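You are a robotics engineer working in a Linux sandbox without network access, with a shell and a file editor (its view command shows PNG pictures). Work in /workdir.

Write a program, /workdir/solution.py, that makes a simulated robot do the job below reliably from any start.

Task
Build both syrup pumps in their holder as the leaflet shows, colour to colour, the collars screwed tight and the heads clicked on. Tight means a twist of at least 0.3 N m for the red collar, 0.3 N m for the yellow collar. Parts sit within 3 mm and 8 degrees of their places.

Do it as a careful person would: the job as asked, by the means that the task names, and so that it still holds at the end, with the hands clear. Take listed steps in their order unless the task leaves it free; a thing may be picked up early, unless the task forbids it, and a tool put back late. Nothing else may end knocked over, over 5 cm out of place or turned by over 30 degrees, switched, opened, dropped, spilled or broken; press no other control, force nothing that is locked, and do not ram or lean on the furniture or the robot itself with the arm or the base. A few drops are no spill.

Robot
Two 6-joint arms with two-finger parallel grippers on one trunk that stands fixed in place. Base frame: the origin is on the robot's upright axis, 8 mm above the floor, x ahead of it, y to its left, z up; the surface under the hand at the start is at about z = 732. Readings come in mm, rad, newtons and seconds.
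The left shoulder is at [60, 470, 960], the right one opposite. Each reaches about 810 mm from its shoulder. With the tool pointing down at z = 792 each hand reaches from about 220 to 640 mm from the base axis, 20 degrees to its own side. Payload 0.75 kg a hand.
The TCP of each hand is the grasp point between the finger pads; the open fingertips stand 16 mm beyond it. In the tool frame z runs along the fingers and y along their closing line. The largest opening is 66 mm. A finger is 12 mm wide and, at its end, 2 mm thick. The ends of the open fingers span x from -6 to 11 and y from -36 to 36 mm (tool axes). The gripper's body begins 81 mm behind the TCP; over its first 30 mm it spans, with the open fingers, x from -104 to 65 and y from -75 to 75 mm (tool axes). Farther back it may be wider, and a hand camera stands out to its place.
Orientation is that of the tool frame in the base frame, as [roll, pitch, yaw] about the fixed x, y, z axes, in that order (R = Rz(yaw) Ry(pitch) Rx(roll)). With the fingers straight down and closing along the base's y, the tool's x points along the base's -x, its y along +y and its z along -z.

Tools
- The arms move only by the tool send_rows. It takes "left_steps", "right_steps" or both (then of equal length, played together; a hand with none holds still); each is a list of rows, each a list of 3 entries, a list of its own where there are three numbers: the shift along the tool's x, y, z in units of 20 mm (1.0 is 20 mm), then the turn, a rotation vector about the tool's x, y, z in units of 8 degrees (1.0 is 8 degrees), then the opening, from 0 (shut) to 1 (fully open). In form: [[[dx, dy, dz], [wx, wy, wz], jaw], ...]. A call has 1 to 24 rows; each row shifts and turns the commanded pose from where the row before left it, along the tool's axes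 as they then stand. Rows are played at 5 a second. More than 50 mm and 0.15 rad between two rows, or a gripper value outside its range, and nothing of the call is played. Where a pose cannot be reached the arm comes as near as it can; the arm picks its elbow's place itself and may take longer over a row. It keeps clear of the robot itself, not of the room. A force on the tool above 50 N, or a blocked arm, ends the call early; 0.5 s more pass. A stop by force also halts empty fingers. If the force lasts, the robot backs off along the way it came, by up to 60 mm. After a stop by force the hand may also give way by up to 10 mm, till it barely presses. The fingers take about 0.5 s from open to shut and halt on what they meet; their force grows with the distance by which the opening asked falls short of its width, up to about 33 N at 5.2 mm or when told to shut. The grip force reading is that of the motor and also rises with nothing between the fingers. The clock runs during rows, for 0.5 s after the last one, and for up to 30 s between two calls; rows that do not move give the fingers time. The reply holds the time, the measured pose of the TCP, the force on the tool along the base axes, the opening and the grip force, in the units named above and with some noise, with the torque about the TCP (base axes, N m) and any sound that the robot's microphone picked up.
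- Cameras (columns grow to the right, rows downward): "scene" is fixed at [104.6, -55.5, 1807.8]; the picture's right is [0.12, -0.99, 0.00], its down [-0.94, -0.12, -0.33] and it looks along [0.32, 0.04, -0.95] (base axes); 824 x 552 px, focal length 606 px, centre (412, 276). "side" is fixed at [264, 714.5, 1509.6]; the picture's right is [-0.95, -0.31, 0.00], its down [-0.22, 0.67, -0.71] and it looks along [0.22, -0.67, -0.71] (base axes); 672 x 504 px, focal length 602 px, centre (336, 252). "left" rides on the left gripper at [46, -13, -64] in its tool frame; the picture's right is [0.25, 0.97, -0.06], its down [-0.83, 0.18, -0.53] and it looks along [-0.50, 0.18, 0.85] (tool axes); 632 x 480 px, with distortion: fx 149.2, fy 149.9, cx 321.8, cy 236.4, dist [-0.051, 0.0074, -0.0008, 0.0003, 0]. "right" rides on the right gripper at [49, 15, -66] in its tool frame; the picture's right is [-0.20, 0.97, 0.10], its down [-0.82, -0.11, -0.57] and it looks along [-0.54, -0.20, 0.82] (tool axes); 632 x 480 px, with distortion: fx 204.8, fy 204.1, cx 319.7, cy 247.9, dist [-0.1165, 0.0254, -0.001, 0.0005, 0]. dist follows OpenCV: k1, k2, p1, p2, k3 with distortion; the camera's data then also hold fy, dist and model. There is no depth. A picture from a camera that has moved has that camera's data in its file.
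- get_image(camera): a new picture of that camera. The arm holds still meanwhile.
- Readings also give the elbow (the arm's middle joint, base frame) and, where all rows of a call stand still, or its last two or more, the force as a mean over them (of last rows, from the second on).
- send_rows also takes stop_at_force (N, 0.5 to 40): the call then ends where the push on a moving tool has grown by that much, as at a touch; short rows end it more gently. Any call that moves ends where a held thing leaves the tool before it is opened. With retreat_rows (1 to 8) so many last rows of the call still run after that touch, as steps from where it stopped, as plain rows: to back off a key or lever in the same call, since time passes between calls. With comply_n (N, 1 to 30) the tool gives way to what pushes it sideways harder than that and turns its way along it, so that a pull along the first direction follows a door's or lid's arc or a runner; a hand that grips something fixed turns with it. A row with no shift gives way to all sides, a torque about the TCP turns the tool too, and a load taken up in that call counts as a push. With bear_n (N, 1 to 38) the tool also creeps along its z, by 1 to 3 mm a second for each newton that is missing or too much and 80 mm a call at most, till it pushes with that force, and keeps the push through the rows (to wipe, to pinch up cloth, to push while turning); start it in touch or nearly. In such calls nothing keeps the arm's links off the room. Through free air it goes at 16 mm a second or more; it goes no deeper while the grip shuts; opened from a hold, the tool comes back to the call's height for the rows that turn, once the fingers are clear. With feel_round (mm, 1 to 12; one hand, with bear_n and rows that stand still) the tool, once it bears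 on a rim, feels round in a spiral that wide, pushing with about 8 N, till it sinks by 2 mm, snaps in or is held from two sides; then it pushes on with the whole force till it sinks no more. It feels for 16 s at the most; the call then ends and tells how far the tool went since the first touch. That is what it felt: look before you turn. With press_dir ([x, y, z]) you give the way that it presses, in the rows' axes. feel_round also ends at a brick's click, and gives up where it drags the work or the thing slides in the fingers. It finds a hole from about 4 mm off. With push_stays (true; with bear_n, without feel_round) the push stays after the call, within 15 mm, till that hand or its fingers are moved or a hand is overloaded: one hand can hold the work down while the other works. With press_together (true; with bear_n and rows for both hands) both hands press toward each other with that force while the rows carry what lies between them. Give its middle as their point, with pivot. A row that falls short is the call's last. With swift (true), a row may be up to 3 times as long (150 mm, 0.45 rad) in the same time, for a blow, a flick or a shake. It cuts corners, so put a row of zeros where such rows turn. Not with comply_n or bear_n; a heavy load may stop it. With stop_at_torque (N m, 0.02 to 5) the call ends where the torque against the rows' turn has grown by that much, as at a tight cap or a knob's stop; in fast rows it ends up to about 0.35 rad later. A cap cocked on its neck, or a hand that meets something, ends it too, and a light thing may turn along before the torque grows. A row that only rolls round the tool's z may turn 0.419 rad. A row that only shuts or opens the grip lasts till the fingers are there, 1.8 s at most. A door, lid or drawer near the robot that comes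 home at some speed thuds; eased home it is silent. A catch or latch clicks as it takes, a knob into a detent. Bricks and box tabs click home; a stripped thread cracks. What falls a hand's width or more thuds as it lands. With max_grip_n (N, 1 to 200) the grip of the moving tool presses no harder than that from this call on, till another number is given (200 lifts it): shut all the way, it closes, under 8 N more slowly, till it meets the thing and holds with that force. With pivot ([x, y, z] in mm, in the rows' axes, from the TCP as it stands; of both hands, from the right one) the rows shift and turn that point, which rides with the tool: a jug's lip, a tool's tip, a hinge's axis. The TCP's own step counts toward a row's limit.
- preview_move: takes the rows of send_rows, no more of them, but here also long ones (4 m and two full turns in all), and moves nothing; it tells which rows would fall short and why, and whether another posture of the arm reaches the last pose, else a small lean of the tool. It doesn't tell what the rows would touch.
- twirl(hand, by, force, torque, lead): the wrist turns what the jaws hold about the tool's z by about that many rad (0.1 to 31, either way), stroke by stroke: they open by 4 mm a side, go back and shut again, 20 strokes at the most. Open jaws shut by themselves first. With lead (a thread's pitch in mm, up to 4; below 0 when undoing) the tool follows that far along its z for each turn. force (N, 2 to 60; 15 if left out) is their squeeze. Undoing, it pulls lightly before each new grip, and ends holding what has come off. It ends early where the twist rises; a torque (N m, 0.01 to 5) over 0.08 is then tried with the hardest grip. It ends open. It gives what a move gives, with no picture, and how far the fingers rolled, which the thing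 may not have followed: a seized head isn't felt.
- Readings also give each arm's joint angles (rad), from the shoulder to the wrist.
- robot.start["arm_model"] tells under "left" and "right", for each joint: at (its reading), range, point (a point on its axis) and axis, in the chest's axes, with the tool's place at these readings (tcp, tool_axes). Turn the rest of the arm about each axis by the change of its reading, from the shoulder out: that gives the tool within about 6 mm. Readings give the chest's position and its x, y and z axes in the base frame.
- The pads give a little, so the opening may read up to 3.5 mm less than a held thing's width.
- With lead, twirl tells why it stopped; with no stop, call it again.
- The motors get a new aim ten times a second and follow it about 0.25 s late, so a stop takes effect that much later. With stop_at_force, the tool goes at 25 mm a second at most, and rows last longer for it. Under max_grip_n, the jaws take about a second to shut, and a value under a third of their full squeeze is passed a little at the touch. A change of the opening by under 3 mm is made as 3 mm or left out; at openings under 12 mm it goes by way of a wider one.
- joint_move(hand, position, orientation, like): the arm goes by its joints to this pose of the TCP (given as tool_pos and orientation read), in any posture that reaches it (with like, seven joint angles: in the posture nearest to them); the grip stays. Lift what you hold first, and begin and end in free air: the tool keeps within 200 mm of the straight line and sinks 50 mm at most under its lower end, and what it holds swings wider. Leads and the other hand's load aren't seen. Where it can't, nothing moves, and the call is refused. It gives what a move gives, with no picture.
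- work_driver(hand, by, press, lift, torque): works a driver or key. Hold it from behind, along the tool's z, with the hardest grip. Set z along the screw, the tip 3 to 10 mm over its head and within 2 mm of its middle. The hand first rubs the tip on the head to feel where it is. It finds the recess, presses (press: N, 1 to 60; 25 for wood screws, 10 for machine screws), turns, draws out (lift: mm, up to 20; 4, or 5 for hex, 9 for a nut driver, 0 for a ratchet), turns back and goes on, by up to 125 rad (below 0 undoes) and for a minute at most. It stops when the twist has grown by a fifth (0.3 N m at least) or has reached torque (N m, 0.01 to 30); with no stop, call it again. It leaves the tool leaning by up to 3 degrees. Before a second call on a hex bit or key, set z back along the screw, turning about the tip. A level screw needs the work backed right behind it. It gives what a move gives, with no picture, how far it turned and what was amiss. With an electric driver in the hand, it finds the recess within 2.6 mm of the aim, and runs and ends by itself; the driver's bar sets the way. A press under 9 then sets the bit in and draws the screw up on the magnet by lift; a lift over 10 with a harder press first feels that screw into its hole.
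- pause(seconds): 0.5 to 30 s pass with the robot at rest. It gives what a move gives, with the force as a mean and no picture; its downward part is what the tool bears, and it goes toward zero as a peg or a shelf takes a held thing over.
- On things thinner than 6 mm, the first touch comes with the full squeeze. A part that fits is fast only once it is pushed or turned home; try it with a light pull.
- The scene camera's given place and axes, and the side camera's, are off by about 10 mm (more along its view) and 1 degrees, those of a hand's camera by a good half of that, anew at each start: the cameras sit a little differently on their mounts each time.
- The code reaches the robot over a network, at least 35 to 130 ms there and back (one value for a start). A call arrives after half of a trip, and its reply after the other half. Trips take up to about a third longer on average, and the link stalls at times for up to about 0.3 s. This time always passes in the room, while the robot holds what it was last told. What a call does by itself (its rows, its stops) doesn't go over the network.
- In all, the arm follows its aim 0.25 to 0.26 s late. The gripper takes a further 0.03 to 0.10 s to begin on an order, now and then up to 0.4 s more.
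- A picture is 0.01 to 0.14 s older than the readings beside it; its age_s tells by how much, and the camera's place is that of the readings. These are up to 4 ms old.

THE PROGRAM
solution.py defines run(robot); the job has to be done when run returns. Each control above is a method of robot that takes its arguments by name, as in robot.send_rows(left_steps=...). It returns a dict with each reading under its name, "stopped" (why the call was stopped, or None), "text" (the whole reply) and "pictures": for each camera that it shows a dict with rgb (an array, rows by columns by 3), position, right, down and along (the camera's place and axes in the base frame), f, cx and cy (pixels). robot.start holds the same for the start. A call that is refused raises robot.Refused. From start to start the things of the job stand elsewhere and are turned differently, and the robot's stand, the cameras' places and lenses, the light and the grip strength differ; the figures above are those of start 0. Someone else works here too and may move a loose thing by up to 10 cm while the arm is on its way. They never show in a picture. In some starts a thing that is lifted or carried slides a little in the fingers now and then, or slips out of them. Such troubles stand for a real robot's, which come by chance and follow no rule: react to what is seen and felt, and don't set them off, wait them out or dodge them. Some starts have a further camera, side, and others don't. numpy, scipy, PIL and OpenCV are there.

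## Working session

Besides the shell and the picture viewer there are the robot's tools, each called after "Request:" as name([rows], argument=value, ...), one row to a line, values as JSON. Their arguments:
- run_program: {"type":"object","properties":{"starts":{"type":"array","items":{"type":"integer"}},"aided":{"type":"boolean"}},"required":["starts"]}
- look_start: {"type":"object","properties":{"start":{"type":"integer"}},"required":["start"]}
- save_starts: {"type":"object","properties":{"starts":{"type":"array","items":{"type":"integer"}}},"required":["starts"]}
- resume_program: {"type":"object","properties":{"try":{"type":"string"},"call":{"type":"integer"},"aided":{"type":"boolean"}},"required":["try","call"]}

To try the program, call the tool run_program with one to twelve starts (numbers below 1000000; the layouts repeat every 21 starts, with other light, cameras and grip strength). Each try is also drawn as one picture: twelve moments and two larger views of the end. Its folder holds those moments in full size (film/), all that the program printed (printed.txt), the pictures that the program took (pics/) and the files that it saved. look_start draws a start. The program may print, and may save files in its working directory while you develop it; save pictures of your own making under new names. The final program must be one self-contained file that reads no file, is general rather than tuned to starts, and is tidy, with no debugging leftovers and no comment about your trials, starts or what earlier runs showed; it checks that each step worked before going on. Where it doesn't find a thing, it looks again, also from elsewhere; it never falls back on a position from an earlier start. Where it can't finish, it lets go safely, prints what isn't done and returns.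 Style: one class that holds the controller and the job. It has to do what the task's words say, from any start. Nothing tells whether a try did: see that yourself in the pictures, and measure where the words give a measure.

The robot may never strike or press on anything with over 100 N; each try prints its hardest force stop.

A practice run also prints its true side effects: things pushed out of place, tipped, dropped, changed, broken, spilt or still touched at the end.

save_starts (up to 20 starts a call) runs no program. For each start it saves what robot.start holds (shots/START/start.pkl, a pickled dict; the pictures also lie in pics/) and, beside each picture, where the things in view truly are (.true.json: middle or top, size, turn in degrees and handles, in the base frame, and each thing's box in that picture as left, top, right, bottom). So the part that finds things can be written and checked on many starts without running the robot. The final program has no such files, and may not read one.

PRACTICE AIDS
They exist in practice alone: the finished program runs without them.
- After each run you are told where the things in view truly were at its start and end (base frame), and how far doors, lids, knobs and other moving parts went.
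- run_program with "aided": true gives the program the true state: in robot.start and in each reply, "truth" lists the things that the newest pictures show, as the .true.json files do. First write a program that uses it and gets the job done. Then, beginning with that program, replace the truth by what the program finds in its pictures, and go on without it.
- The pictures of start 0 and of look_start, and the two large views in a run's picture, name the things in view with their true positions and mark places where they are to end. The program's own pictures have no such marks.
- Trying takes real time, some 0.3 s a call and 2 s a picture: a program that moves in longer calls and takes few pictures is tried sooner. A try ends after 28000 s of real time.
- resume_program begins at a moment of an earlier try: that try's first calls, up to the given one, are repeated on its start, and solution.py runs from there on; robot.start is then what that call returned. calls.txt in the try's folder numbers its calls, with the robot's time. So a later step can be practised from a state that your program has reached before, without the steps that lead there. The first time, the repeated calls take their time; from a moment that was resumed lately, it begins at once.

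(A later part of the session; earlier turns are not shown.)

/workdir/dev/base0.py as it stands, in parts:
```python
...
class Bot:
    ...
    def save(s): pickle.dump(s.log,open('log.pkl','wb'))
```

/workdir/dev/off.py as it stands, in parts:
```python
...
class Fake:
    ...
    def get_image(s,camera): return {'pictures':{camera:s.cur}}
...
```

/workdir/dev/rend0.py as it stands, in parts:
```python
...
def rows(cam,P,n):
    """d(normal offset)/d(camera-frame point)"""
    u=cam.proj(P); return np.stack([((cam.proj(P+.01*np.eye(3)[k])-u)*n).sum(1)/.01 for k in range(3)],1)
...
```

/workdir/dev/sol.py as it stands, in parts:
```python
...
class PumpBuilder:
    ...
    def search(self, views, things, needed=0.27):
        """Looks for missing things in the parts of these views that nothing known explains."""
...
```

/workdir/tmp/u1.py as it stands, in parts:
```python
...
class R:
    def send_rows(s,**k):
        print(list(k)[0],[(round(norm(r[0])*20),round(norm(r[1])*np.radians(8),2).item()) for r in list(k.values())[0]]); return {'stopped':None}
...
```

```bash
cd /workdir && cmp solution.py runs/061_start144/solution.py && cmp solution.py runs/060_start134/solution.py && echo same-file && ls runs/061_start142/film && python - <<'E'
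import numpy as np
# true end places from the run's reply: bottle, plunger, collar, head (x, y, z, turn), red then yellow
T={142:[[(518,83,781,-1),(518,83,845),(518,83,827),(505,82,870,-89)],[(518,-13,781,90),(518,-13,845),(518,-13,827),(505,-13,871,-89)]],
143:[[(502,117,780,-93),(502,117,845),(502,117,827),(489,117,871,-92)],[(499,20,780,177),(499,20,845),(499,20,827),(486,21,871,-92)]],
144:[[(528,87,789,95),(528,87,860),(528,87,841),(514,85,888,-84)],[(539,-18,789,-84),(539,-18,860),(539,-18,841),(525,-19,888,-85)]],
145:[[(492,0,793,2),(492,0,862),(492,0,843),(478,0,888,-88)],[(495,-102,793,-89),(495,-102,862),(495,-102,843),(481,-102,889,-88)]],
146:[[(547,68,791,-89),(547,67,864),(547,68,844),(532,67,892,-88)],[(551,-40,791,-179),(551,-40,864),(551,-40,844),(537,-41,893,-87)]],
147:[[(522,24,786,84),(522,25,856),(522,24,837),(508,26,884,-96)],[(511,-79,786,-97),(511,-79,856),(511,-79,837),(497,-78,884,-96)]]}
for s,(r,y) in T.items():
    d=np.subtract(r[0][:2],y[0][:2]); k=np.hypot(*d)/100; yaw=np.degrees(np.arctan2(d[1],d[0]))-90
    print(s,'scale %.2f'%k,*['| collar %.1f head %.1f spout err %+.1f'%((p[2][2]-p[0][2])/k,(p[3][2]-p[0][2])/k,p[3][3]+90-yaw) for p in (r,y)])
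E
grep -nE "open\(|pickle|imwrite|\.save\(|truth|import os|import sys" solution.py; python dev/lint.py; awk 'length>100' solution.py | wc -l
for s in 135 136 137 134; do echo "-- $s"; cat runs/060_start$s/printed.txt; done
ls runs/061_start144/pics | wc -l; ls runs/061_start144/pics | sed -n '1,4p'; awk '$2>690 && $2<1010' runs/061_start144/calls.txt | grep -v send_rows | awk '{printf "%s@%d:%s ", $1,$2,substr($4,1,3)}'; sed -n 1,30p dev/mos.py
```

```text
same-file
00_0s.png
01_41s.png
02_86s.png
03_148s.png
04_205s.png
05_296s.png
06_425s.png
07_589s.png
08_806s.png
09_941s.png
10_1101s.png
11_1244s.png
142 scale 0.96 | collar 47.9 head 92.7 spout err +1.0 | collar 47.9 head 93.8 spout err +1.0
143 scale 0.97 | collar 48.4 head 93.8 spout err -0.2 | collar 48.4 head 93.8 spout err -0.2
144 scale 1.06 | collar 49.3 head 93.8 spout err +0.0 | collar 49.3 head 93.8 spout err -1.0
145 scale 1.02 | collar 49.0 head 93.1 spout err +0.3 | collar 49.0 head 94.1 spout err +0.3
146 scale 1.08 | collar 49.0 head 93.5 spout err -0.1 | collar 49.0 head 94.4 spout err +0.9
147 scale 1.04 | collar 49.2 head 94.6 spout err +0.1 | collar 49.2 head 94.6 spout err +0.1
long model 61
attrs never read {None}
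0
-- 135
Both pumps are built.
-- 136
yellow collar: the collar did not go in; trying again
Both pumps are built.
-- 137
Both pumps are built.
-- 134
red bottle: stopped in row 7 (right hand): the held thing left the tool; the commanded pose is now the measured one; trying again
red bottle: no hand can get at the spring; trying again
red bottle: no hand can get at the spring; trying again
red bottle: no hand can get at the spring; trying again
red bottle: no hand can get at the spring; trying again
red bottle: no hand can get at the spring; trying again
red bottle: no hand can get at the spring; trying again
red bottle: no hand can get at the spring; trying again
red bottle: no hand can get at the spring; trying again
red bottle: no hand can get at the spring; trying again
red bottle: no hand can get at the spring; trying again
red bottle: no hand can get at the spring; trying again
red bottle: no hand can get at the spring; trying again
red bottle: no hand can get at the spring; trying again
Stopped: too many setbacks. Not done: red bottle, yellow bottle, red barrel, yellow barrel, red ball, yellow ball, red spring, yellow spring, red plunger, yellow plunger, red collar, yellow collar, red head, yellow head
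520
000_left.json
000_left.png
000_right.json
000_right.png
424@691:get 425@692:get 428@696:joi 429@696:get 430@696:get 433@705:get 435@707:get 447@723:joi 449@726:joi 450@726:get 451@726:get 454@732:get 456@734:get 461@740:get 464@748:get 465@748:get 468@752:get 469@752:get 475@761:get 476@761:get 480@773:get 481@773:get 484@777:get 485@777:get 494@788:get 495@788:get 500@805:get 501@805:get 504@809:get 505@809:get 512@817:get 513@817:get 516@822:joi 517@822:get 518@822:get 521@831:get 523@833:get 540@858:get 556@882:get 572@905:get 588@928:get 604@951:get 620@974:get 628@985:joi 629@985:get 630@985:get 633@996:get 635@999:get 640@1007:get """mos.py HALF COLS run:pic[@x,y] ... -> /tmp/m.png"""
import sys,glob
from PIL import Image, ImageDraw
h,cols=int(sys.argv[1]),int(sys.argv[2]); T=[]; S=1320//cols
for a in sys.argv[3:]:
    run,ps=a.split(':')
    for p in ps.split('+'):
        p,_,at=p.partition('@'); f=glob.glob(f"/workdir/runs/{run.replace('_','_start')}/pics/{int(p):03d}_*.png")[0]
        im=Image.open(f).convert('RGB'); x,y=map(int,at.split(',')) if at else (im.size[0]//2,im.size[1]//2)
        im=im.crop((x-h,y-h*3//4,x+h,y+h*3//4)).resize((S,S*3//4),Image.LANCZOS); ImageDraw.Draw(im).text((3,3),f.split('/')[-1],fill=(255,255,0)); T.append(im)
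W=Image.new('RGB',(S*cols,S*3//4*(-(-len(T)//cols))))
for i,im in enumerate(T): W.paste(im,((i%cols)*S,(i//cols)*(S*3//4)))
W.save('/tmp/m.png')
```

```bash
cd /workdir && python - <<'E'
import glob, numpy as np
from PIL import Image, ImageDraw
runs=['060_start134','060_start135','060_start136','060_start137']+['061_start%d'%s for s in range(142,148)]
W=Image.new('RGB',(1320,750))
for i,r in enumerate(runs):
    im=Image.open(sorted(glob.glob(f'runs/{r}/film/*.png'))[-1]).convert('RGB')
    w,h=im.size
    im=im.crop((w//2-w//4,h//2-3*w//16,w//2+w//4,h//2+3*w//16)).resize((330,248),Image.LANCZOS)
    ImageDraw.Draw(im).text((3,3),r,fill=(255,255,0))
    W.paste(im,((i%4)*330,(i//4)*250))
W.save('/tmp/ends.png')
E
ls runs/061_start144/pics | grep png | awk -F_ '$1>=420 && $1<=520' | tr '\n' ' '; python dev/mos.py 130 4 061_144:424+425+429+430+450+451+475+476+480+481+484+485+494+495+512+513
```

```text
420_left.png 421_right.png 425_left.png 426_right.png 432_left.png 433_right.png 437_left.png 438_right.png 441_left.png 443_left.png 452_left.png 456_right.png 457_left.png 460_right.png 461_left.png 466_right.png 467_left.png 471_right.png 472_left.png 475_left.png 477_left.png 493_right.png 494_left.png 497_left.png 499_left.png 504_left.png 507_right.png 508_left.png 512_right.png 513_left.png 519_right.png 520_left.png Traceback (most recent call last):
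  File "/workdir/dev/mos.py", line 8, in <module>
    p,_,at=p.partition('@'); f=glob.glob(f"/workdir/runs/{run.replace('_','_start')}/pics/{int(p):03d}_*.png")[0]
                               ~~~~~~~~~~~~~~~~~~~~~~~~~~~~~~~~~~~~~~~~~~~~~~~~~~~~~~~~~~~~~~~~~~~~~~~~~~~~~~~^^^
IndexError: list index out of range
```

View /tmp/ends.png

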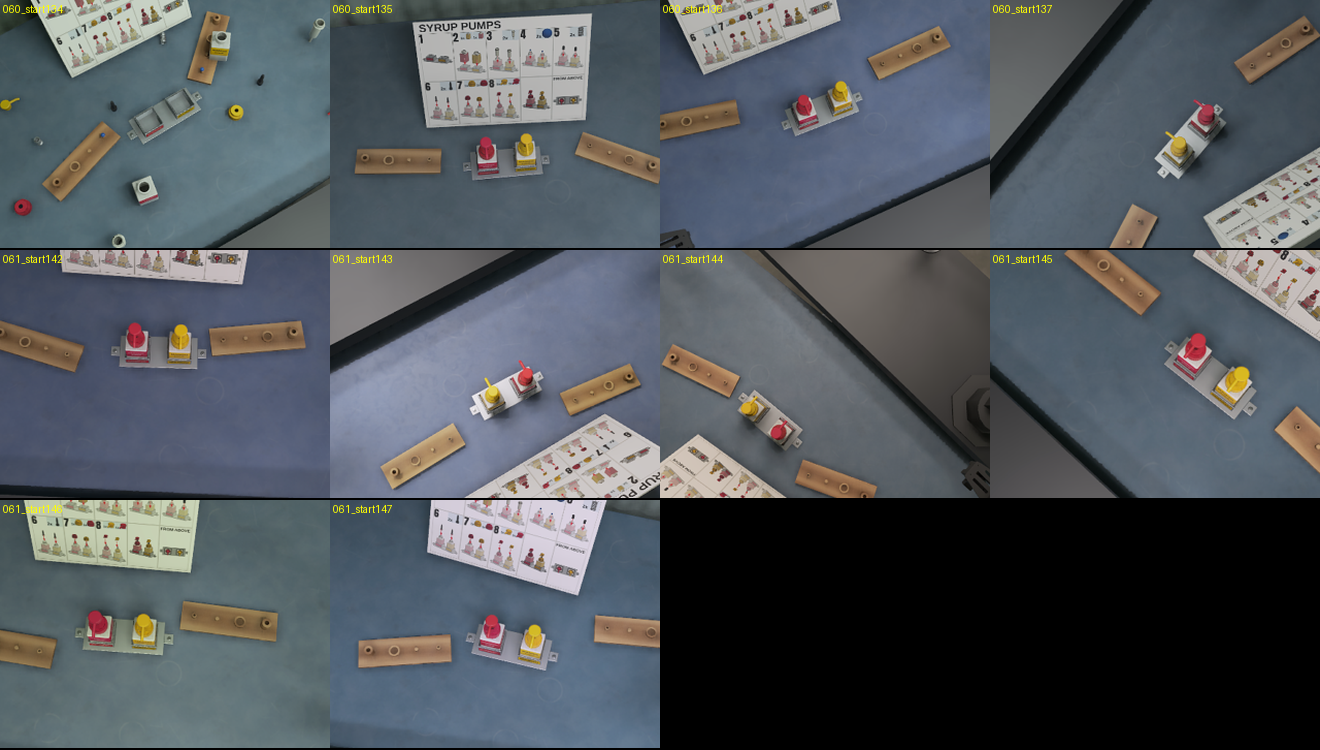

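View /tmp/m.png

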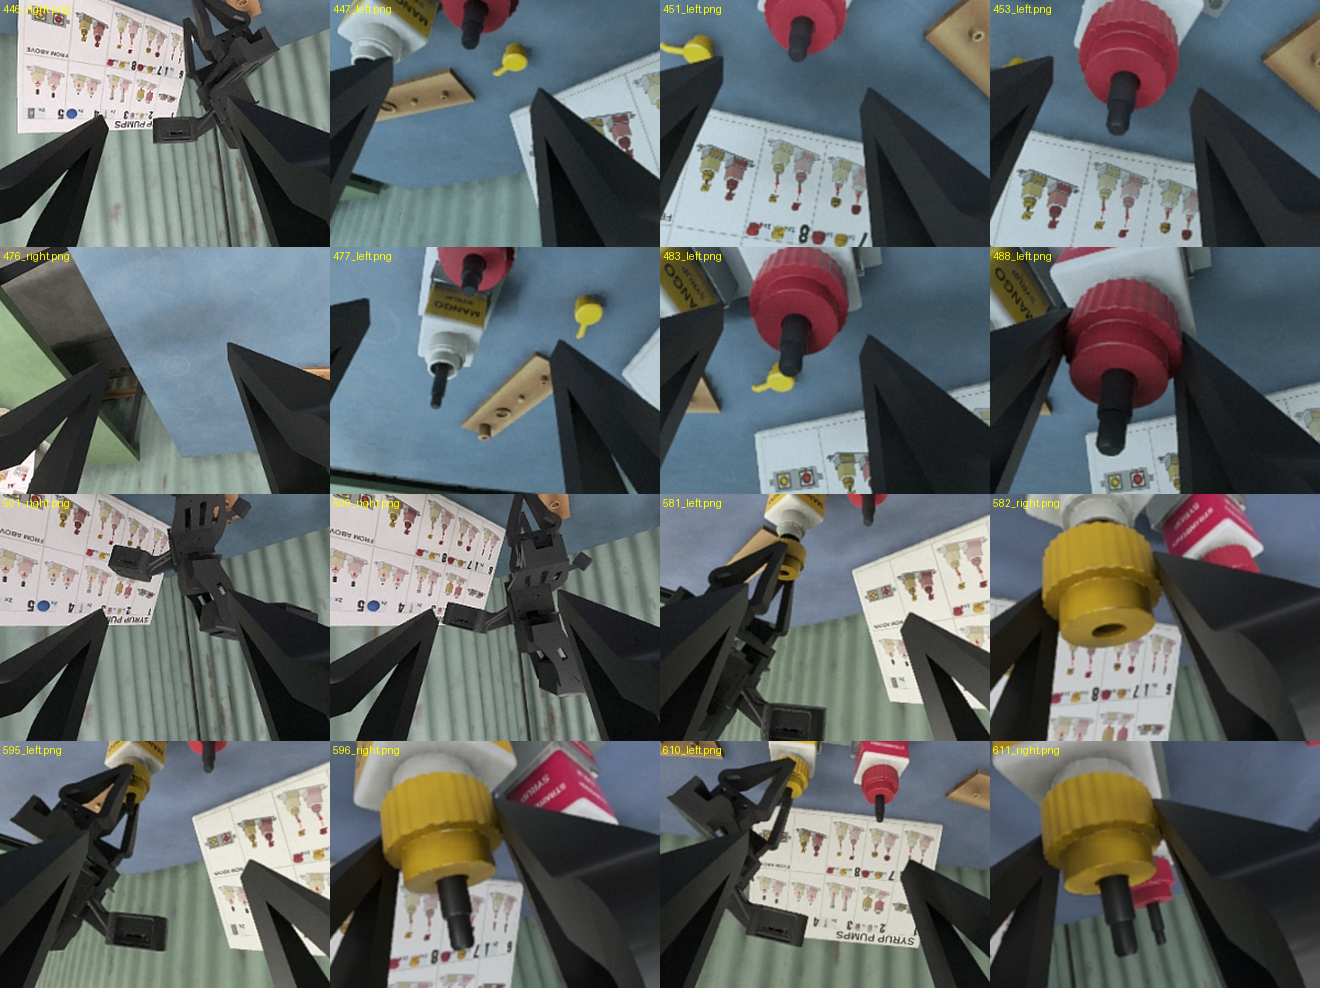

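```bash
cd /workdir && rm /tmp/m.png && python dev/mos.py 150 4 061_144:432@320,180+433@320,180+437@320,180+438@320,180+443@320,180+452@320,180+456@320,180+457@320,180+461@320,180+466@320,180+467@320,180+471@320,180+472@320,180+477@320,180+493@320,180+494@320,180; grep get_image runs/061_start144/calls.txt | awk '{print $1, $2}' > /tmp/a; ls runs/061_start144/pics | grep png | grep -v ^000 | sort -n > /tmp/b; wc -l /tmp/a /tmp/b; paste /tmp/a /tmp/b | awk '$2>670 && $2<865' | tr '\n\t' '; '
```

```text
 256 /tmp/a
 256 /tmp/b
 512 total
411 673.3 452_left.png;414 682.8 456_right.png;415 682.9 457_left.png;418 686.6 460_right.png;419 686.7 461_left.png;424 691.8 466_right.png;425 692.0 467_left.png;429 696.6 471_right.png;430 696.7 472_left.png;433 705.3 475_left.png;435 707.4 477_left.png;450 726.6 493_right.png;451 726.8 494_left.png;454 732.3 497_left.png;456 734.4 499_left.png;461 740.6 504_left.png;464 748.5 507_right.png;465 748.7 508_left.png;468 752.3 512_right.png;469 752.5 513_left.png;475 761.0 519_right.png;476 761.1 520_left.png;480 773.7 524_right.png;481 773.9 525_left.png;484 777.6 528_right.png;485 777.7 529_left.png;494 788.8 538_right.png;495 788.9 539_left.png;500 805.6 545_right.png;501 805.7 546_left.png;504 809.6 549_right.png;505 809.8 550_left.png;512 817.6 557_right.png;513 817.8 558_left.png;517 822.5 562_right.png;518 822.6 563_left.png;521 831.6 566_left.png;523 833.8 568_left.png;540 858.9 586_left.png;
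```

View /tmp/m.png

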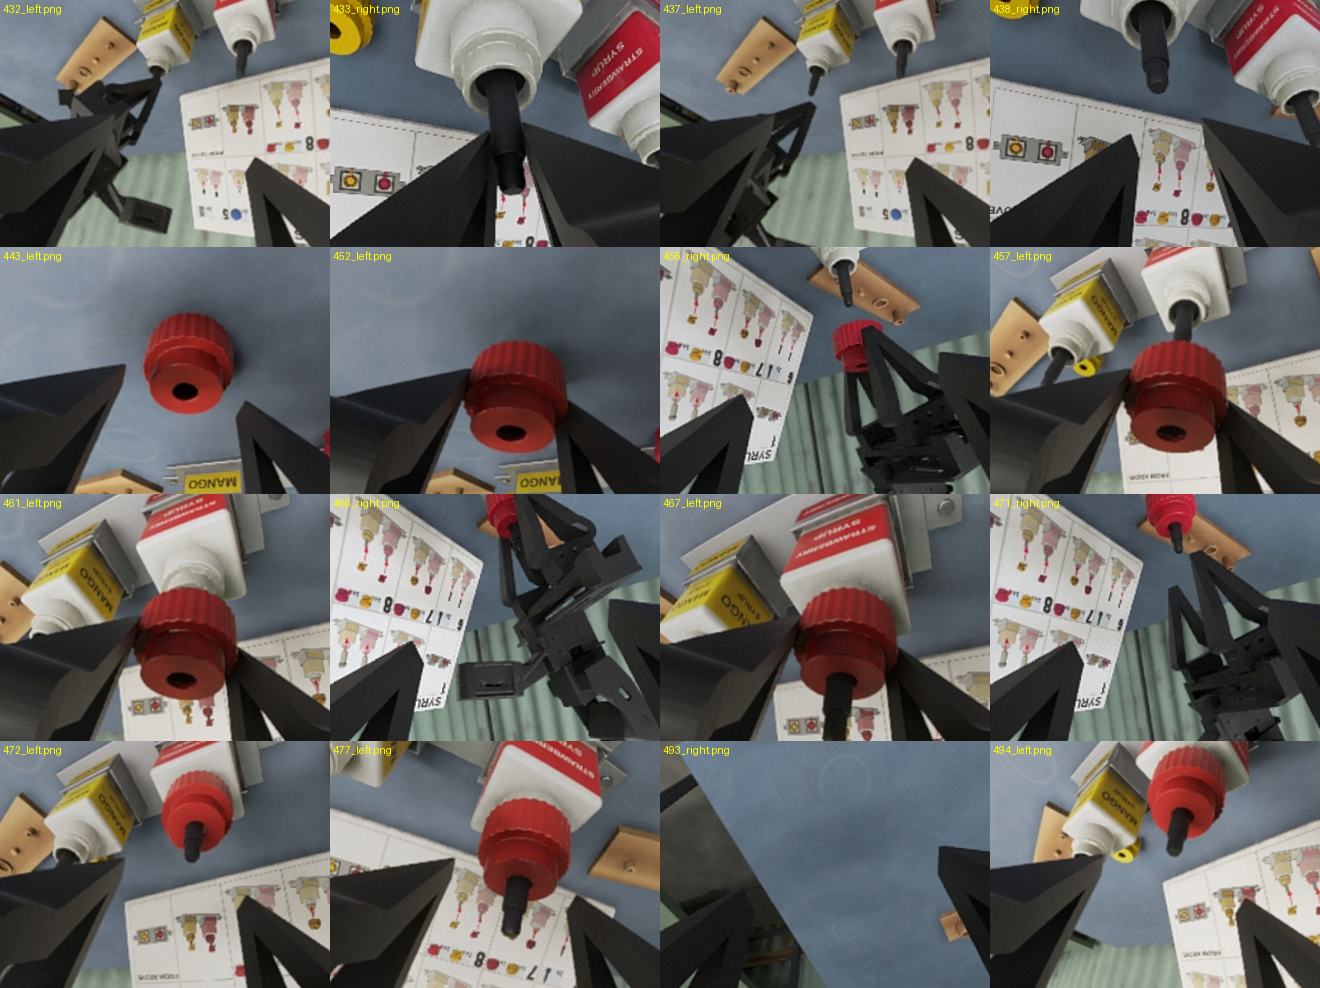

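```bash
cd /workdir && python dev/mos.py 170 4 061_144:499@320,170+504@320,170+507@320,150+508@320,170+512@320,150+513@320,170+519@320,150+520@320,170+524@320,150+525@320,170+538@320,150+539@320,170+545@320,150+546@320,170+557@320,150+558@320,170; cat dev/stub.py; ls dev; cat dev/inject.json
```

```text
import sys
sys.path.insert(0,'/workdir/dev')
from harness import main
def run(robot):
    main(robot)
__pycache__
base0.py
build.sh
dropsim.py
exp1.py
exp2.py
exp3.py
exp4.py
exp5.py
exp6.py
exp7.py
exp8.py
final_043.py
final_049.py
final_056.py
final_060.py
frompics.py
harness.py
inject.json
lg.sh
lint.py
mos.py
off.py
plansim.py
probe.py
relook.py
rend0.py
resume.json
resurvey.py
show.py
slidesim.py
sol.py
stub.py
sub.py
summ.py
{}
```

View /tmp/m.png

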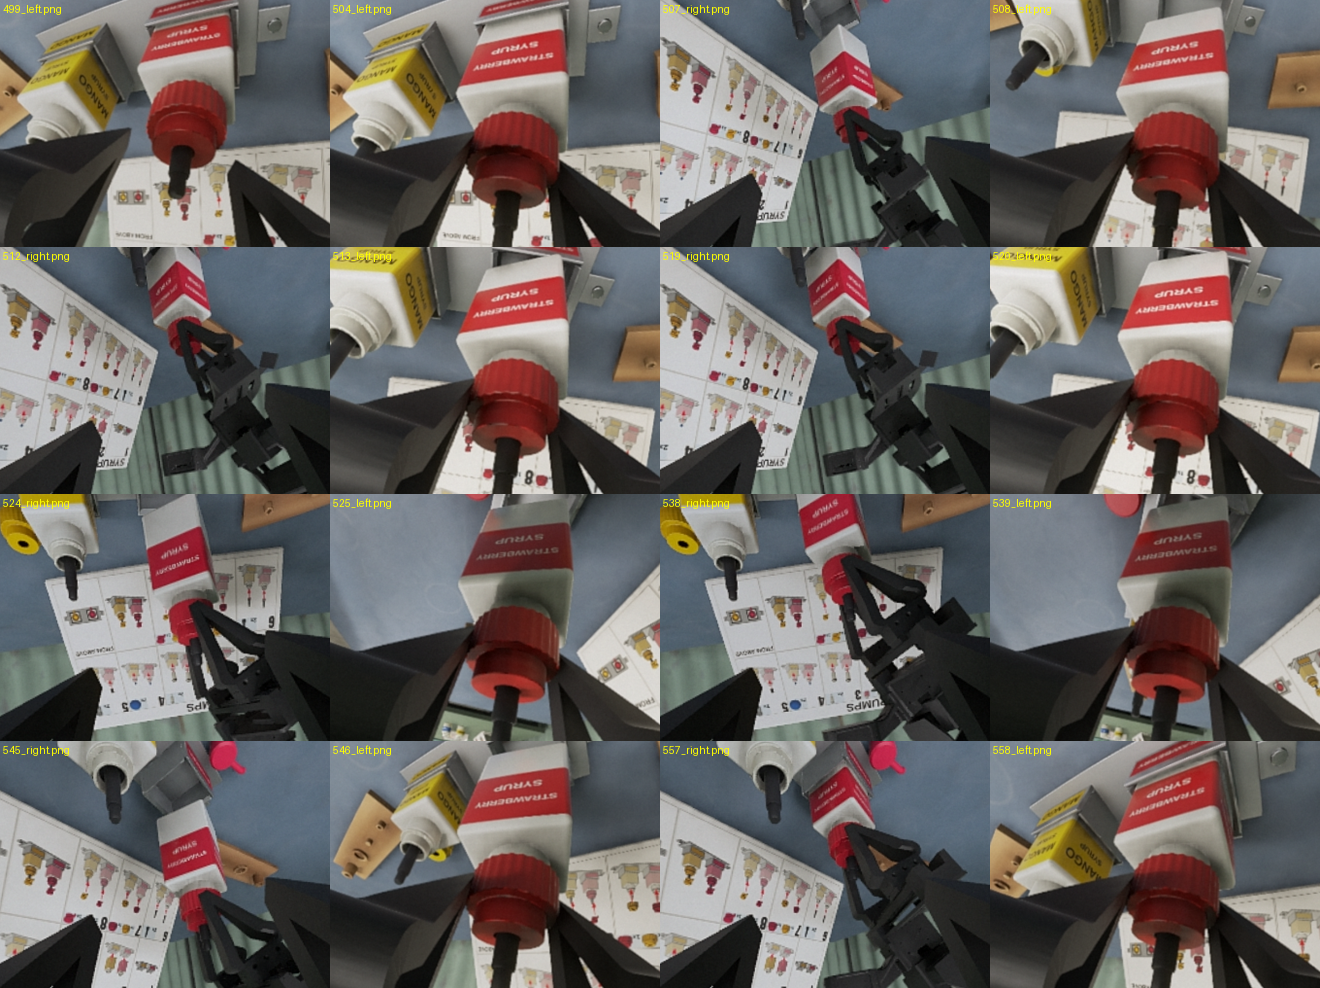

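```bash
cd /workdir && cat dev/harness.py; cat dev/resume.json; cat dev/sub.py; ls -d runs/05[5-9]* runs/06*
```

```text
"""dev wrapper: logging, checkpoints, truth"""
import os; os.environ['OPENBLAS_NUM_THREADS']='1'
import sys,pickle,time,re,json,traceback; sys.path[:0]=['/workdir/dev','/workdir/tmp']
from off import *
cv2.setNumThreads(1)
class Proxy:
    def __init__(s,r,n=0): s.r=r; s.n=n; s.start=r.start; s.Refused=r.Refused; s.truth=r.start.get('truth') or []; s.rgb=None; s.known=[]
    def __getattr__(s,name):
        f=getattr(s.r,name)
        def g(**kw):
            s.n+=1; out=f(**kw)
            if name=='get_image': s.truth=out.get('truth') or []; s.rgb=out['pictures'][kw['camera']]['rgb']; s.known=s.truth+s.known[:150]
            else:
                if out.get('stopped'): print(f'  [{s.n}] STOP',out['stopped'])
                ex=[l for l in out['text'].split('\n') if not re.match(r'(left|right)(_| joints allow)|time_s|chest|stops so far|stopped in',l) and l.strip()]
                ex=[l for l in ex if not re.match(r'\d+ rows? (was |were )?played\.?$|Done\.?$',l)]
                if ex and s.verbose: print(f'  [{s.n}]',' | '.join(ex)[:400])
            return out
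        return g
    verbose=True
def dump(b,path,**extra):
    d={k:v for k,v in b.__dict__.items() if k not in('robot','lenses','reply','views')}
    pickle.dump((d,{k:Record(**{a:x for a,x in vars(l).items() if a!='rays'}) for k,l in b.lenses.items()},extra),open(path,'wb'))
class Lax(pickle.Unpickler):
    def find_class(s,m,n): return type('Old',(),{'__new__':lambda c,*a:0}) if n=='Part' else super().find_class(m,n)
def load(p): return Lax(open(p,'rb')).load()
def restore(cls,path,robot=None):
    d,L,extra=load(path); b=cls.__new__(cls); b.__dict__.update(d); b.robot=robot; b.views=[]
    b.lenses={k:make_lens(dict(rgb=np.zeros((l.size[1],l.size[0])),dist=l.dist,f=l.focal[0],fy=l.focal[1],cx=l.centre[0]+.5,cy=l.centre[1]+.5)) for k,l in L.items()}
    for t in b.things+b.missing: vars(t).setdefault('doubt',0); vars(t).setdefault('sought',0)
    vars(b).setdefault('knocks',0); vars(b).setdefault('mishaps',[])
    return b,extra
class Dev(PumpBuilder):
    def checkpoint(s,tag=''):
        dump(s,f'ck_{s.robot.n}.pkl'); s.say('CHECKPOINT',tag)
    def snap(s,camera):
        v=super().snap(camera); v.n=s.robot.n; os.makedirs('v',exist_ok=True)
        cv2.imwrite(f'v/{v.n}.jpg',s.robot.rgb[...,::-1],[cv2.IMWRITE_JPEG_QUALITY,97,cv2.IMWRITE_JPEG_SAMPLING_FACTOR,cv2.IMWRITE_JPEG_SAMPLING_FACTOR_444])
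        dump(s,f'v/{v.n}.pkl',camera=camera,joints=v.joints,widths=v.widths); return v
    def centre(s,t):
        m=model(t.kind,t.colour); return apply(s.pose_of(t),m.middle*s.scale)-s.stand.pose[:3,3]
    def err(s,t):
        c=s.centre(t); T=[x for x in s.robot.truth if t.kind in x['name']]
        return (min(T,key=lambda x:norm(x['centre']-c)),c) if T else (None,c)
    def tr(s,t):
        x,c=s.err(t); P=s.pose_of(t)
        out=f"{t.kind} at {P[:3,3].round(1)} ax {np.degrees(np.arcsin(P[:2,2])).round(1)}"+(f' yaw {np.degrees(yaw_of(P)):.0f}' if t.kind in('head','bottle') else '')
        return out+(f" ERR {(x['centre']-c).round(1)}"+(f" tyaw {x['yaw']}" if t.kind in('head','bottle') else '') if x else '')
    def say(s,*a): print(f'[{s.robot.n} {s.reply["time_s"]:.0f}s]',*a)
    def look(s,t,*arms,**k):
        s.tries=[]; before=t.pose; r=super().look(t,*arms,**k); d=untwist(inverse(before)@t.pose)
        s.say(f'  look{len(arms)} {r:.2f}',np.round(s.tries,2).tolist(),s.tr(t),f'moved {norm(d[:3]):.1f} {np.degrees(norm(d[3:])):.1f}'); return r
    tries=[]
    def confirm(s,*a):
        r=super().confirm(*a); s.tries.append(r); return r
    def find(s,t,V,nd):
        s.tries=[]; r=super().find(t,V,nd)
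        if len(V)>1: s.robot.truth=list(s.robot.known); s.say(f'find {r:.2f}',s.tr(t) if r else t.kind+' MISSING')
        return r
    def plan(s,t,c,direct=True):
        t0=time.time(); r=super().plan(t,c,direct); s.say('plan',t.kind,c,f'{r.merit:.1f}',r.arm.hand,f'tilt {np.degrees(np.arccos(-r.tool[2,2])):.0f} g{r.grip.level}',None if r.stopover is None else untwist(r.stopover),f'{time.time()-t0:.1f}s'); return r
    def plan_push(s,t):
        t0=time.time(); r=super().plan_push(t); s.say('!! PUSH',s.tr(t),f'{r.merit:.1f}',*((r.arm.hand,r.way.round(2),r.tool[:3,2].round(2)) if r.merit>-np.inf else ()),f'{time.time()-t0:.1f}s'); return r
    def set_jaws(s,a,o,**k):
        super().set_jaws(a,o,**k)
        if o==0: s.say('  grip',a.width,s.reply[a.hand+'_grasp_force'])
    def settle(s,a,T,point=PAD,**k):
        n=s.robot.n; e0=apply(s.tool(a),point)-apply(T,point); super().settle(a,T,point,**k); s.say('  settle',e0.round(1),'->',(apply(s.tool(a),point)-apply(T,point)).round(1),s.robot.n-n)
    trace=None
    drops={}; drop_at=None
    def bring(s,a,*x,**k):
        if s.drops.get(a.held.kind): s.drop_at=s.drops[a.held.kind].pop(0)
        return super().bring(a,*x,**k)
    def play(s,a,path,*x,**k):
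        if s.drop_at is not None and a.held and len(path)>5:
            f=s.drop_at; s.drop_at=None; super().play(a,path[:max(1,int(f*len(path)))]); s.say('!! DROP',s.tr(a.held))
            w=a.opening; a.opening=min(a.width+14,66); super().play(a,[a.aim]); a.opening=w; super().play(a,[a.aim])
            s.take_command(a); raise RuntimeError('the held thing left the tool (test)')
        try: super().play(a,path,*x,**k)
        finally:
            if s.trace is not None: s.trace.append((s.tool(a)[2,3],a.force[2]))
    def lower(s,a,end,*x,**k):
        s.trace=[]; r=super().lower(a,end,*x,**k); s.say('  lower',*[f'{z-end[2,3]:.1f}/{f:.0f}N' for z,f in s.trace],'xy',(s.tool(a)-end)[:2,3].round(1)); s.trace=None; return r
    def press(s,a,*x):
        s.trace=[]; z0=s.tool(a)[2,3]; r=super().press(a,*x); s.say('  press',*[f'{z-z0:.1f}/{f:.0f}N' for z,f in s.trace]); s.trace=None; return r
    def stroke(s,a,c,T,span,tw):
        n=len(tw); r=super().stroke(a,c,T,span,tw); s.say('  stroke',a.hand,f'{np.degrees(r):.0f}',*[int(100*x) for x in tw[n:]],'w',a.width,'off',(s.tool(a)-s.tool(a,a.aim))[:3,3].round(1)); return r
    def vantage(s,a,*x):
        r=super().vantage(a,*x)
        if not r: s.say('  no vantage',a.hand)
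        return r
    def is_inside(s,k,c,*arms):
        r=super().is_inside(k,c,*arms); s.say('PEEK' if r else '!! PEEK',k,c,r); return r
    resumed=False
    def survey(s):
        if not s.resumed: super().survey(); s.say('scale',round(s.scale,3),s.all_of('holder')[0].colour)
    def upset(s,t,idx):
        R=s.relief([t]); picks=s.picks(t,t.pose,R); opts=[]; rest=s.resting_poses(t)[idx]
        for spot in {tuple(p[:3,3]) for p in s.stopovers(t,R) if p[2,2]>.9}:
            for yaw in HEADINGS[::3]:
                pose=shift(spot)@turn(2,yaw)@rest
                opts+=[(h+s.place_merits(t,th),g,pose) for g,h,th in zip(GRIPS[t.kind],picks,s.picks(t,pose,R))]
        m,g,pose=max(opts,key=lambda o:o[0].max()); s.say('!! UPSET',t.colour,idx,m.max())
        if m.max()==-np.inf: return
        a,*gr=np.unravel_index(m.argmax(),m.shape); a=list(s.arms.values())[a]
        s.pick(a,t,g,s.grasps(t,g,t.pose)[tuple(gr)]); s.set_down(a,pose); s.say('!! NOW',t.pose[2,:3].round(2),'wanted',pose[2,:3].round(2))
        if t in s.things: s.forget(t)
        s.look_for(t); s.say('!! FOUND',t in s.things,t.pose[2,:3].round(2))
    def attempt(s,k,c,n):
        if 'fitted' in s.drops:
            for kk,cc in s.drops.pop('fitted'):
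                if kk=='bottle': s.choose(kk,cc).pump=cc
                else: t=[x for x in s.missing if x.kind==kk][0]; s.count_in(t,cc); s.loosen([t],1,.01)
            return
        for idx in s.drops.pop(f'upset {k} {c}',[]):
            try: s.upset(s.choose(k,c),idx)
            except RuntimeError as e: print('!! upset failed',e); s.recover()
        s.checkpoint(f'{k} {c} {n}'); super().attempt(k,c,n)
    bias=0
    def spout_error(s,h): return wrap(super().spout_error(h)+s.bias)
    def realign(s,h): s.say('!! REALIGN',round(np.degrees(s.spout_error(h)))); super().realign(h)
    def mount(s,a,c):
        t=a.held; super().mount(a,c); ang=t.kind=='head' and s.drops.pop(f'spout {c}',0)
        if ang:
            s.bias=np.radians(ang)
            try:
                for _ in range(4):
                    if abs(s.spout_error(t))>.15: s.realign(t)
            finally: s.bias=0
            s.say('!! now misled'); t.pose=t.pose@turn(2,s.spout_error(t)); s.check_seated(t,min(s.arms.values(),key=lambda a:s.tool(a)[2,3]))
    def tighten(s,t):
        super().tighten(t)
        if s.drops.pop(f'again {t.colour}',0): t.tight=False; raise RuntimeError('test setback')
    def look_for(s,t):
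        s.say('!! look_for',t.kind,t.pose[:3,3].round()); super().look_for(t)
def main(robot,cls=Dev):
    import resource
    out=sys.stdout; sys.stdout=open('log.txt','w',buffering=1); st=os.getcwd().split('start')[-1]
    try:
        if robot.start['time_s']>1 and st in json.load(open('/workdir/dev/resume.json')):
            path=json.load(open('/workdir/dev/resume.json'))[st]; b,_=restore(cls,path,Proxy(robot,int(path.split('_')[-1][:-4]))); b.resumed=True; b.take_readings(robot.start)
        else: b=cls(Proxy(robot)); b.drops=json.load(open('/workdir/dev/inject.json')).get(st,{})
        b.build()
    except Exception: traceback.print_exc(file=sys.stdout)
    u=resource.getrusage(0); print('END cpu',round(u.ru_utime),'MB',u.ru_maxrss//1000); sys.stdout=out
def load_view(run,n,cls=None):
    b,e=restore(cls or PumpBuilder,f'{run}/v/{n}.pkl'); return b,view_of(b,run,n)
def view_of(b,run,n):
    e=load(f'{run}/v/{n}.pkl')[2]; rgb=np.ascontiguousarray(cv2.imread(f'{run}/v/{n}.jpg')[...,::-1]); v=Record(lens=b.lenses[e['camera']],rgb=rgb,n=n,shaded=None,**e)
    v.image,v.table=develop(rgb,v.lens,b.camera_pose(v)); v.hues=classify(v.image,v.table); v.images=(v.image,tint(v.image)); return v
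{"41":"/workdir/runs/032_start41/ck_69.pkl"}
import glob
def sub(old,new,count=1):
    hits=[(f,open(f).read()) for f in sorted(glob.glob('/workdir/src/*.py'))]
    n=sum(t.count(old) for f,t in hits)
    assert n==count or (count==0 and n>0), (n,old)
    for f,t in hits:
        if old in t: open(f,'w').write(t.replace(old,new))
def swap(name,new):
    """replaces a whole function or method"""
    import re
    ind='    ' if new.startswith('    ') or not new else ''
    pat=re.compile(r'^'+ind+r'def '+name+r'\(.*\n(?:(?:'+ind+r'    .*)?\n)*',re.M); n=0
    for f in sorted(glob.glob('/workdir/src/*.py')):
        t=open(f).read(); m=pat.search(t)
        if m:
            old=m.group(0); tail=old[len(old.rstrip('\n'))+1:] if new else ''
            open(f,'w').write(t[:m.start()]+new+tail+t[m.end():]); n+=1
    assert n==1,(n,name)
runs/055_start113
runs/056_start114
runs/056_start115
runs/056_start116
runs/056_start117
runs/056_start118
runs/056_start125
runs/057_start114
runs/058_start114
runs/059_start118
runs/059_start138
runs/059_start139
runs/059_start140
runs/059_start141
runs/060_start132
runs/060_start133
runs/060_start134
runs/060_start135
runs/060_start136
runs/060_start137
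runs/061_start142
runs/061_start143
runs/061_start144
runs/061_start145
runs/061_start146
runs/061_start147
```

```bash
cd /workdir && for f in runs/059_start*/log.txt; do echo $f; grep -i "stroke\|twist" $f | cut -c1-260 | head -6; done
```

```text
runs/059_start118/log.txt
[627 1066s]   stroke left 120 18 15 17 10 5 9 14 13 12 15 25 w 41.2 off [-0.5  0.6  0.7]
[643 1088s]   stroke left 120 15 14 12 7 4 7 13 12 15 19 22 w 41.2 off [ 0.1  0.2 -0.5]
[659 1110s]   stroke left 120 17 11 11 4 5 4 13 15 13 14 19 w 41.6 off [ 0.2 -0.8  0.9]
[675 1132s]   stroke left 120 15 10 7 8 4 5 8 12 12 17 18 w 41.6 off [ 0.1 -2.6  6.2]
[691 1154s]   stroke left 120 18 13 13 8 7 1 6 15 18 14 17 w 41.6 off [-1.1 -1.5  0.9]
[707 1175s]   stroke left 120 15 11 12 12 -2 6 8 13 23 16 20 w 41.6 off [ 0.3  0.  -0.8]
runs/059_start138/log.txt
[475 725s]   stroke left 120 5 4 0 2 3 4 7 12 10 7 9 w 36.6 off [ 0.6 -0.2  0. ]
[491 748s]   stroke left 120 10 8 8 6 3 1 1 4 6 9 5 w 36.9 off [-1.3 -0.4  0.2]
[507 770s]   stroke left 120 11 2 7 6 7 2 5 8 8 5 9 w 36.9 off [ 0.1  0.5 -0.6]
[523 793s]   stroke left 120 6 3 1 4 1 3 6 4 2 6 7 w 36.9 off [-0.1 -0.3 -0.1]
[539 814s]   stroke left 120 2 5 3 3 -1 0 7 7 7 7 8 w 37.2 off [-0.5  0.8  1.1]
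[555 837s]   stroke left 120 7 6 0 2 2 7 2 4 6 7 7 w 37.2 off [-0.  -0.7  1.1]
runs/059_start139/log.txt
[475 763s]   stroke left 120 12 3 12 8 0 0 7 8 9 9 18 w 41.1 off [-0.1  0.4  0.6]
[491 785s]   stroke left 120 19 16 14 11 4 6 11 12 15 18 20 w 40.7 off [0.3 0.4 1.1]
[507 806s]   stroke left 120 15 13 13 10 6 1 10 17 11 14 16 w 40.7 off [-0.2  0.4  0.1]
[523 828s]   stroke left 120 21 13 12 9 6 9 7 13 14 18 19 w 40.9 off [0.  0.5 0.1]
[539 850s]   stroke left 120 19 11 11 9 5 6 12 18 11 15 17 w 41.1 off [-0.6 -2.4  6.2]
[555 872s]   stroke left 120 15 18 15 9 4 2 10 13 19 16 16 w 41.1 off [1.2 0.9 0.3]
runs/059_start140/log.txt
[460 695s]   stroke left 120 11 7 9 7 6 4 7 6 2 4 11 w 37.0 off [-0.3  0.1  0.4]
[476 716s]   stroke left 120 9 5 4 7 6 3 11 7 11 6 10 w 37.0 off [ 0.  -2.4  5.3]
[492 738s]   stroke left 120 4 10 6 5 6 4 8 5 6 4 8 w 36.6 off [ 0.4 -0.5  1.3]
[508 759s]   stroke left 120 10 7 3 4 7 6 10 7 5 11 2 w 36.3 off [-0.3 -1.3  1.1]
[524 781s]   stroke left 120 8 3 6 8 0 7 5 7 3 2 12 w 36.3 off [ 0.5 -2.3  1.9]
[540 802s]   stroke left 120 6 1 1 5 5 4 9 2 7 9 9 w 36.3 off [-0.9 -4.   3.2]
runs/059_start141/log.txt
[448 732s]   stroke left 120 18 9 11 8 3 2 11 11 12 16 17 w 42.5 off [-0.5 -0.5 -0.9]
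[464 754s]   stroke left 120 13 13 12 9 3 8 11 11 13 16 15 w 42.5 off [-0.4 -0.6  1.1]
[480 777s]   stroke left 120 10 11 11 1 0 3 6 9 20 13 20 w 42.5 off [ 0.1 -0.   0.4]
[496 800s]   stroke left 120 12 12 11 7 3 3 6 11 10 14 18 w 42.5 off [ 0.2 -1.4  0.6]
[512 823s]   stroke left 120 11 13 11 6 0 5 9 10 12 15 19 w 42.5 off [-0.1 -0.7 -0.5]
[528 846s]   stroke left 120 13 14 13 5 3 8 13 9 18 16 17 w 42.5 off [-0.1 -0.9  0.5]
```

```bash
cd /workdir && sed -n 433,450p runs/061_start144/calls.txt; python - <<'E'
import glob,re
import numpy as np
n=0; rows=[]
for f in sorted(glob.glob('runs/*/log.txt')):
    seqs=[];cur=[]
    for l in open(f):
        if 'CHECKPOINT' in l and cur: seqs.append(cur);cur=[]
        m=re.search(r'\[(\d+) .*stroke (\w+) (\d+) ([-\d ]+) w',l)
        if m: cur.append((int(m[1]),m[2],int(m[3]),list(map(int,m[4].split()))))
    if cur: seqs.append(cur)
    for s in seqs:
        n+=1; tot=sum(x[2] for x in s); rows.append(tot)
        early=[x for x in s[:-2] if max(x[3])>30]
        if tot<560 or early: print(f[5:-8],s[0][0],s[0][1],tot,[x[3] for x in (early[:2] or s[-1:])])
print(n,np.percentile(rows,[0,5,25,50,75,95,100]))
E
```

```text
433 705.3 s get_image
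434 707.3 s send_rows
435 707.4 s get_image
436 709.1 s send_rows
437 710.4 s send_rows
438 712.0 s send_rows
439 713.2 s send_rows
440 714.4 s send_rows
441 715.9 s send_rows
442 717.3 s send_rows
443 718.5 s send_rows
444 719.7 s send_rows
445 720.7 s send_rows
446 722.6 s send_rows
447 723.4 s joint_move
448 725.7 s send_rows
449 726.5 s joint_move
450 726.6 s get_image
031_start26 606 right 836 [[15, 48, 78, 22, 84, 81, 82, 74]]
059_start138 584 left 55 [[28, 87, 76, 45, 66]]
059_start140 721 left 55 [[98, 53, 98, 59, 88]]
059_start141 566 left 77 [[75, 86, 43, 16, 34, 52, 80]]
059_start141 741 right 55 [[62, 105, 72, 72, 47]]
148 [ 55.  658.  710.  748.  786.5 885.  922. ]
```

```bash
cd /workdir && cat dev/probe.py | head -40; cat > solution.py <<'E'
import numpy as np
def show(tag,r):
    print(tag,r['stopped'],r['left_tool_pos'],r['left_orientation'],r['left_contact_force'],r['left_wrist_torque'],r['left_grip_width'],r['left_joint angles'], r['text'].partition('heard')[2][:80])
def run(robot):
    show('start',robot.start)
    robot.get_image(camera='left'); robot.get_image(camera='scene')
    show('pause',robot.pause(seconds=1))
E
```

```text
import numpy as np
from scipy.spatial.transform import Rotation as R
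MODE='%s'
def run(robot):
    st=dict(r=robot.start,w=robot.start['left_grip_width']/66)
    def go(tag,d=(0,0,0),a=0,w=None,n=1):
        r=st['r']; M=R.from_euler('xyz',r['left_orientation']).as_matrix()
        if w is not None: st['w']=w/66
        r=st['r']=robot.send_rows(left_steps=[[(M.T@d/20/n).tolist(),(M.T@[0,0,a]/8/n).tolist(),st['w']]]*n,pivot=[3.5,0,11])
        T=robot.get_image(camera='left')['truth']
        print(tag,r['left_tool_pos'],'w',r['left_grip_width'],'F',r['left_contact_force'],r['left_wrist_torque'],[(t['centre'],t['yaw']) for t in T if 'red collar' in t['name']])
    for m in MODE:
        if m=='o': go('open',w=66)
        if m=='h': go('half',w=50)
        if m=='b': go('back',a=20,n=4)
        if m=='r': go('relax',a=6,n=2)
        if m=='s': go('shut',w=0)
        if m=='n': go('none',w=0)
        if m=='u': go('up',d=(0,0,14),n=2)
```

Request:
resume_program(try="061_start144", call=445, aided=true)

```text
start 144: the program ran to its end; ended at 723 s after 3 calls; force stops 0; side effects: sp collar red is still touched; picture: runs/062_start144/film.png
truly, at the start (base frame, mm): strawberry bottle middle [308.0, 445.0, 785.0], turned 122.0 degrees; pump barrel middle [272.0, 198.0, 787.0], turned -174.0 degrees; pump spring middle [622.0, 295.0, 751.0], turned 83.0 degrees; pump plunger middle [415.0, 305.0, 763.0], turned 79.0 degrees; mango bottle middle [709.0, -188.0, 785.0], turned -92.0 degrees; pump barrel middle [488.0, -322.0, 787.0], turned -164.0 degrees; valve ball middle [549.0, -148.0, 762.0], turned -71.0 degrees; pump spring middle [478.0, -18.0, 751.0], turned 4.0 degrees; pump plunger middle [404.0, -96.0, 763.0], turned 74.0 degrees; red collar middle [606.0, -15.0, 750.0], turned 31.0 degrees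; red pump head middle [465.0, 101.0, 747.0], turned -159.0 degrees; yellow collar middle [613.0, -82.0, 750.0], turned -175.0 degrees; yellow pump head middle [256.0, 261.0, 747.0], turned -1.0 degrees; drying rack middle [526.0, 319.0, 754.0], turned -65.0 degrees; drying rack middle [579.0, -232.0, 754.0], turned -71.0 degrees
truly, at the end (base frame, mm): strawberry bottle middle [529.0, 88.0, 790.0], turned 95.0 degrees; pump barrel middle [530.0, 88.0, 801.0], turned 152.0 degrees; pump spring middle [530.0, 88.0, 818.0], turned 44.0 degrees; pump plunger middle [530.0, 89.0, 861.0], turned 2.0 degrees; mango bottle middle [538.0, -18.0, 789.0], turned -84.0 degrees; pump barrel middle [537.0, -19.0, 800.0], turned 154.0 degrees; valve ball middle [537.0, -19.0, 791.0], turned -89.0 degrees; pump spring middle [537.0, -18.0, 817.0], turned 50.0 degrees; pump plunger middle [537.0, -18.0, 860.0], turned 31.0 degrees; red collar middle [529.0, 89.0, 849.0], turned -70.0 degrees; red pump head middle [465.0, 101.0, 747.0], turned -159.0 degrees; yellow collar middle [613.0, -82.0, 750.0], turned -175.0 degrees; yellow pump head middle [256.0, 261.0, 747.0], turned -1.0 degrees; leaflet middle [780.0, 135.0, 871.0], turned -80.0 degrees; drying rack middle [526.0, 319.0, 754.0], turned -65.0 degrees; drying rack middle [579.0, -232.0, 754.0], turned -71.0 degrees
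start None [530.3, 93.6, 853.1] [-3.081, 0.52, 2.302] [-5.9, 4.1, 0.9] [0.19, -0.18, 0.69] 41.1 [0.618, 0.686, 0.0, 1.326, 0.281, 0.653, -0.421] 
pause None [529.8, 93.2, 853.1] [-3.089, 0.522, 2.278] [-6.1, 3.8, -0.3] [0.0, -0.09, 0.32] 41.0 [0.62, 0.686, 0.0, 1.326, 0.284, 0.653, -0.445]
```

```bash
cd /workdir && cp dev/final_060.py solution.py && ls -d runs/* | tail -2
```

```text
runs/061_start147
runs/062_start144
```

```bash
cd /workdir && cat > dev/probe2.py <<'E'
import numpy as np
from scipy.spatial.transform import Rotation as R
MODE='%s'
def run(robot):
    st=dict(r=robot.start,w=0)
    def go(tag,d=(0,0,0),a=0,w=None,n=1):
        r=st['r']; M=R.from_euler('xyz',r['left_orientation']).as_matrix()
        if w is not None: st['w']=w/66
        r=st['r']=robot.send_rows(left_steps=[[(M.T@d/20/n).tolist(),(M.T@[0,0,a]/8/n).tolist(),st['w']]]*n,pivot=[3.5,0,11])
        T=robot.get_image(camera='left')['truth']
        print(tag,r['left_tool_pos'],round(np.degrees(r['left_orientation'][2])),'w',r['left_grip_width'],'F',r['left_contact_force'],r['left_wrist_torque'][2],[(t['name'][-6:],*t['centre'],t['yaw']) for t in T if t['centre'][1]>60 and any(k in t['name'] for k in ('collar','bottle','barrel','plunger'))],r['text'].partition('heard')[2][:40])
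    for m in MODE:
        if m=='o': go('open',w=54)
        if m=='f': go('fwd',a=-8,n=2)
        if m=='b': go('back',a=15,n=3)
        if m=='s': go('shut',w=0)
        if m=='n': go('none')
E
sed 's/%s/nffffff/' dev/probe2.py > solution.py; ls runs/062_start144/pics
```

```text
490_left.json
490_left.png
491_scene.json
491_scene.png
```

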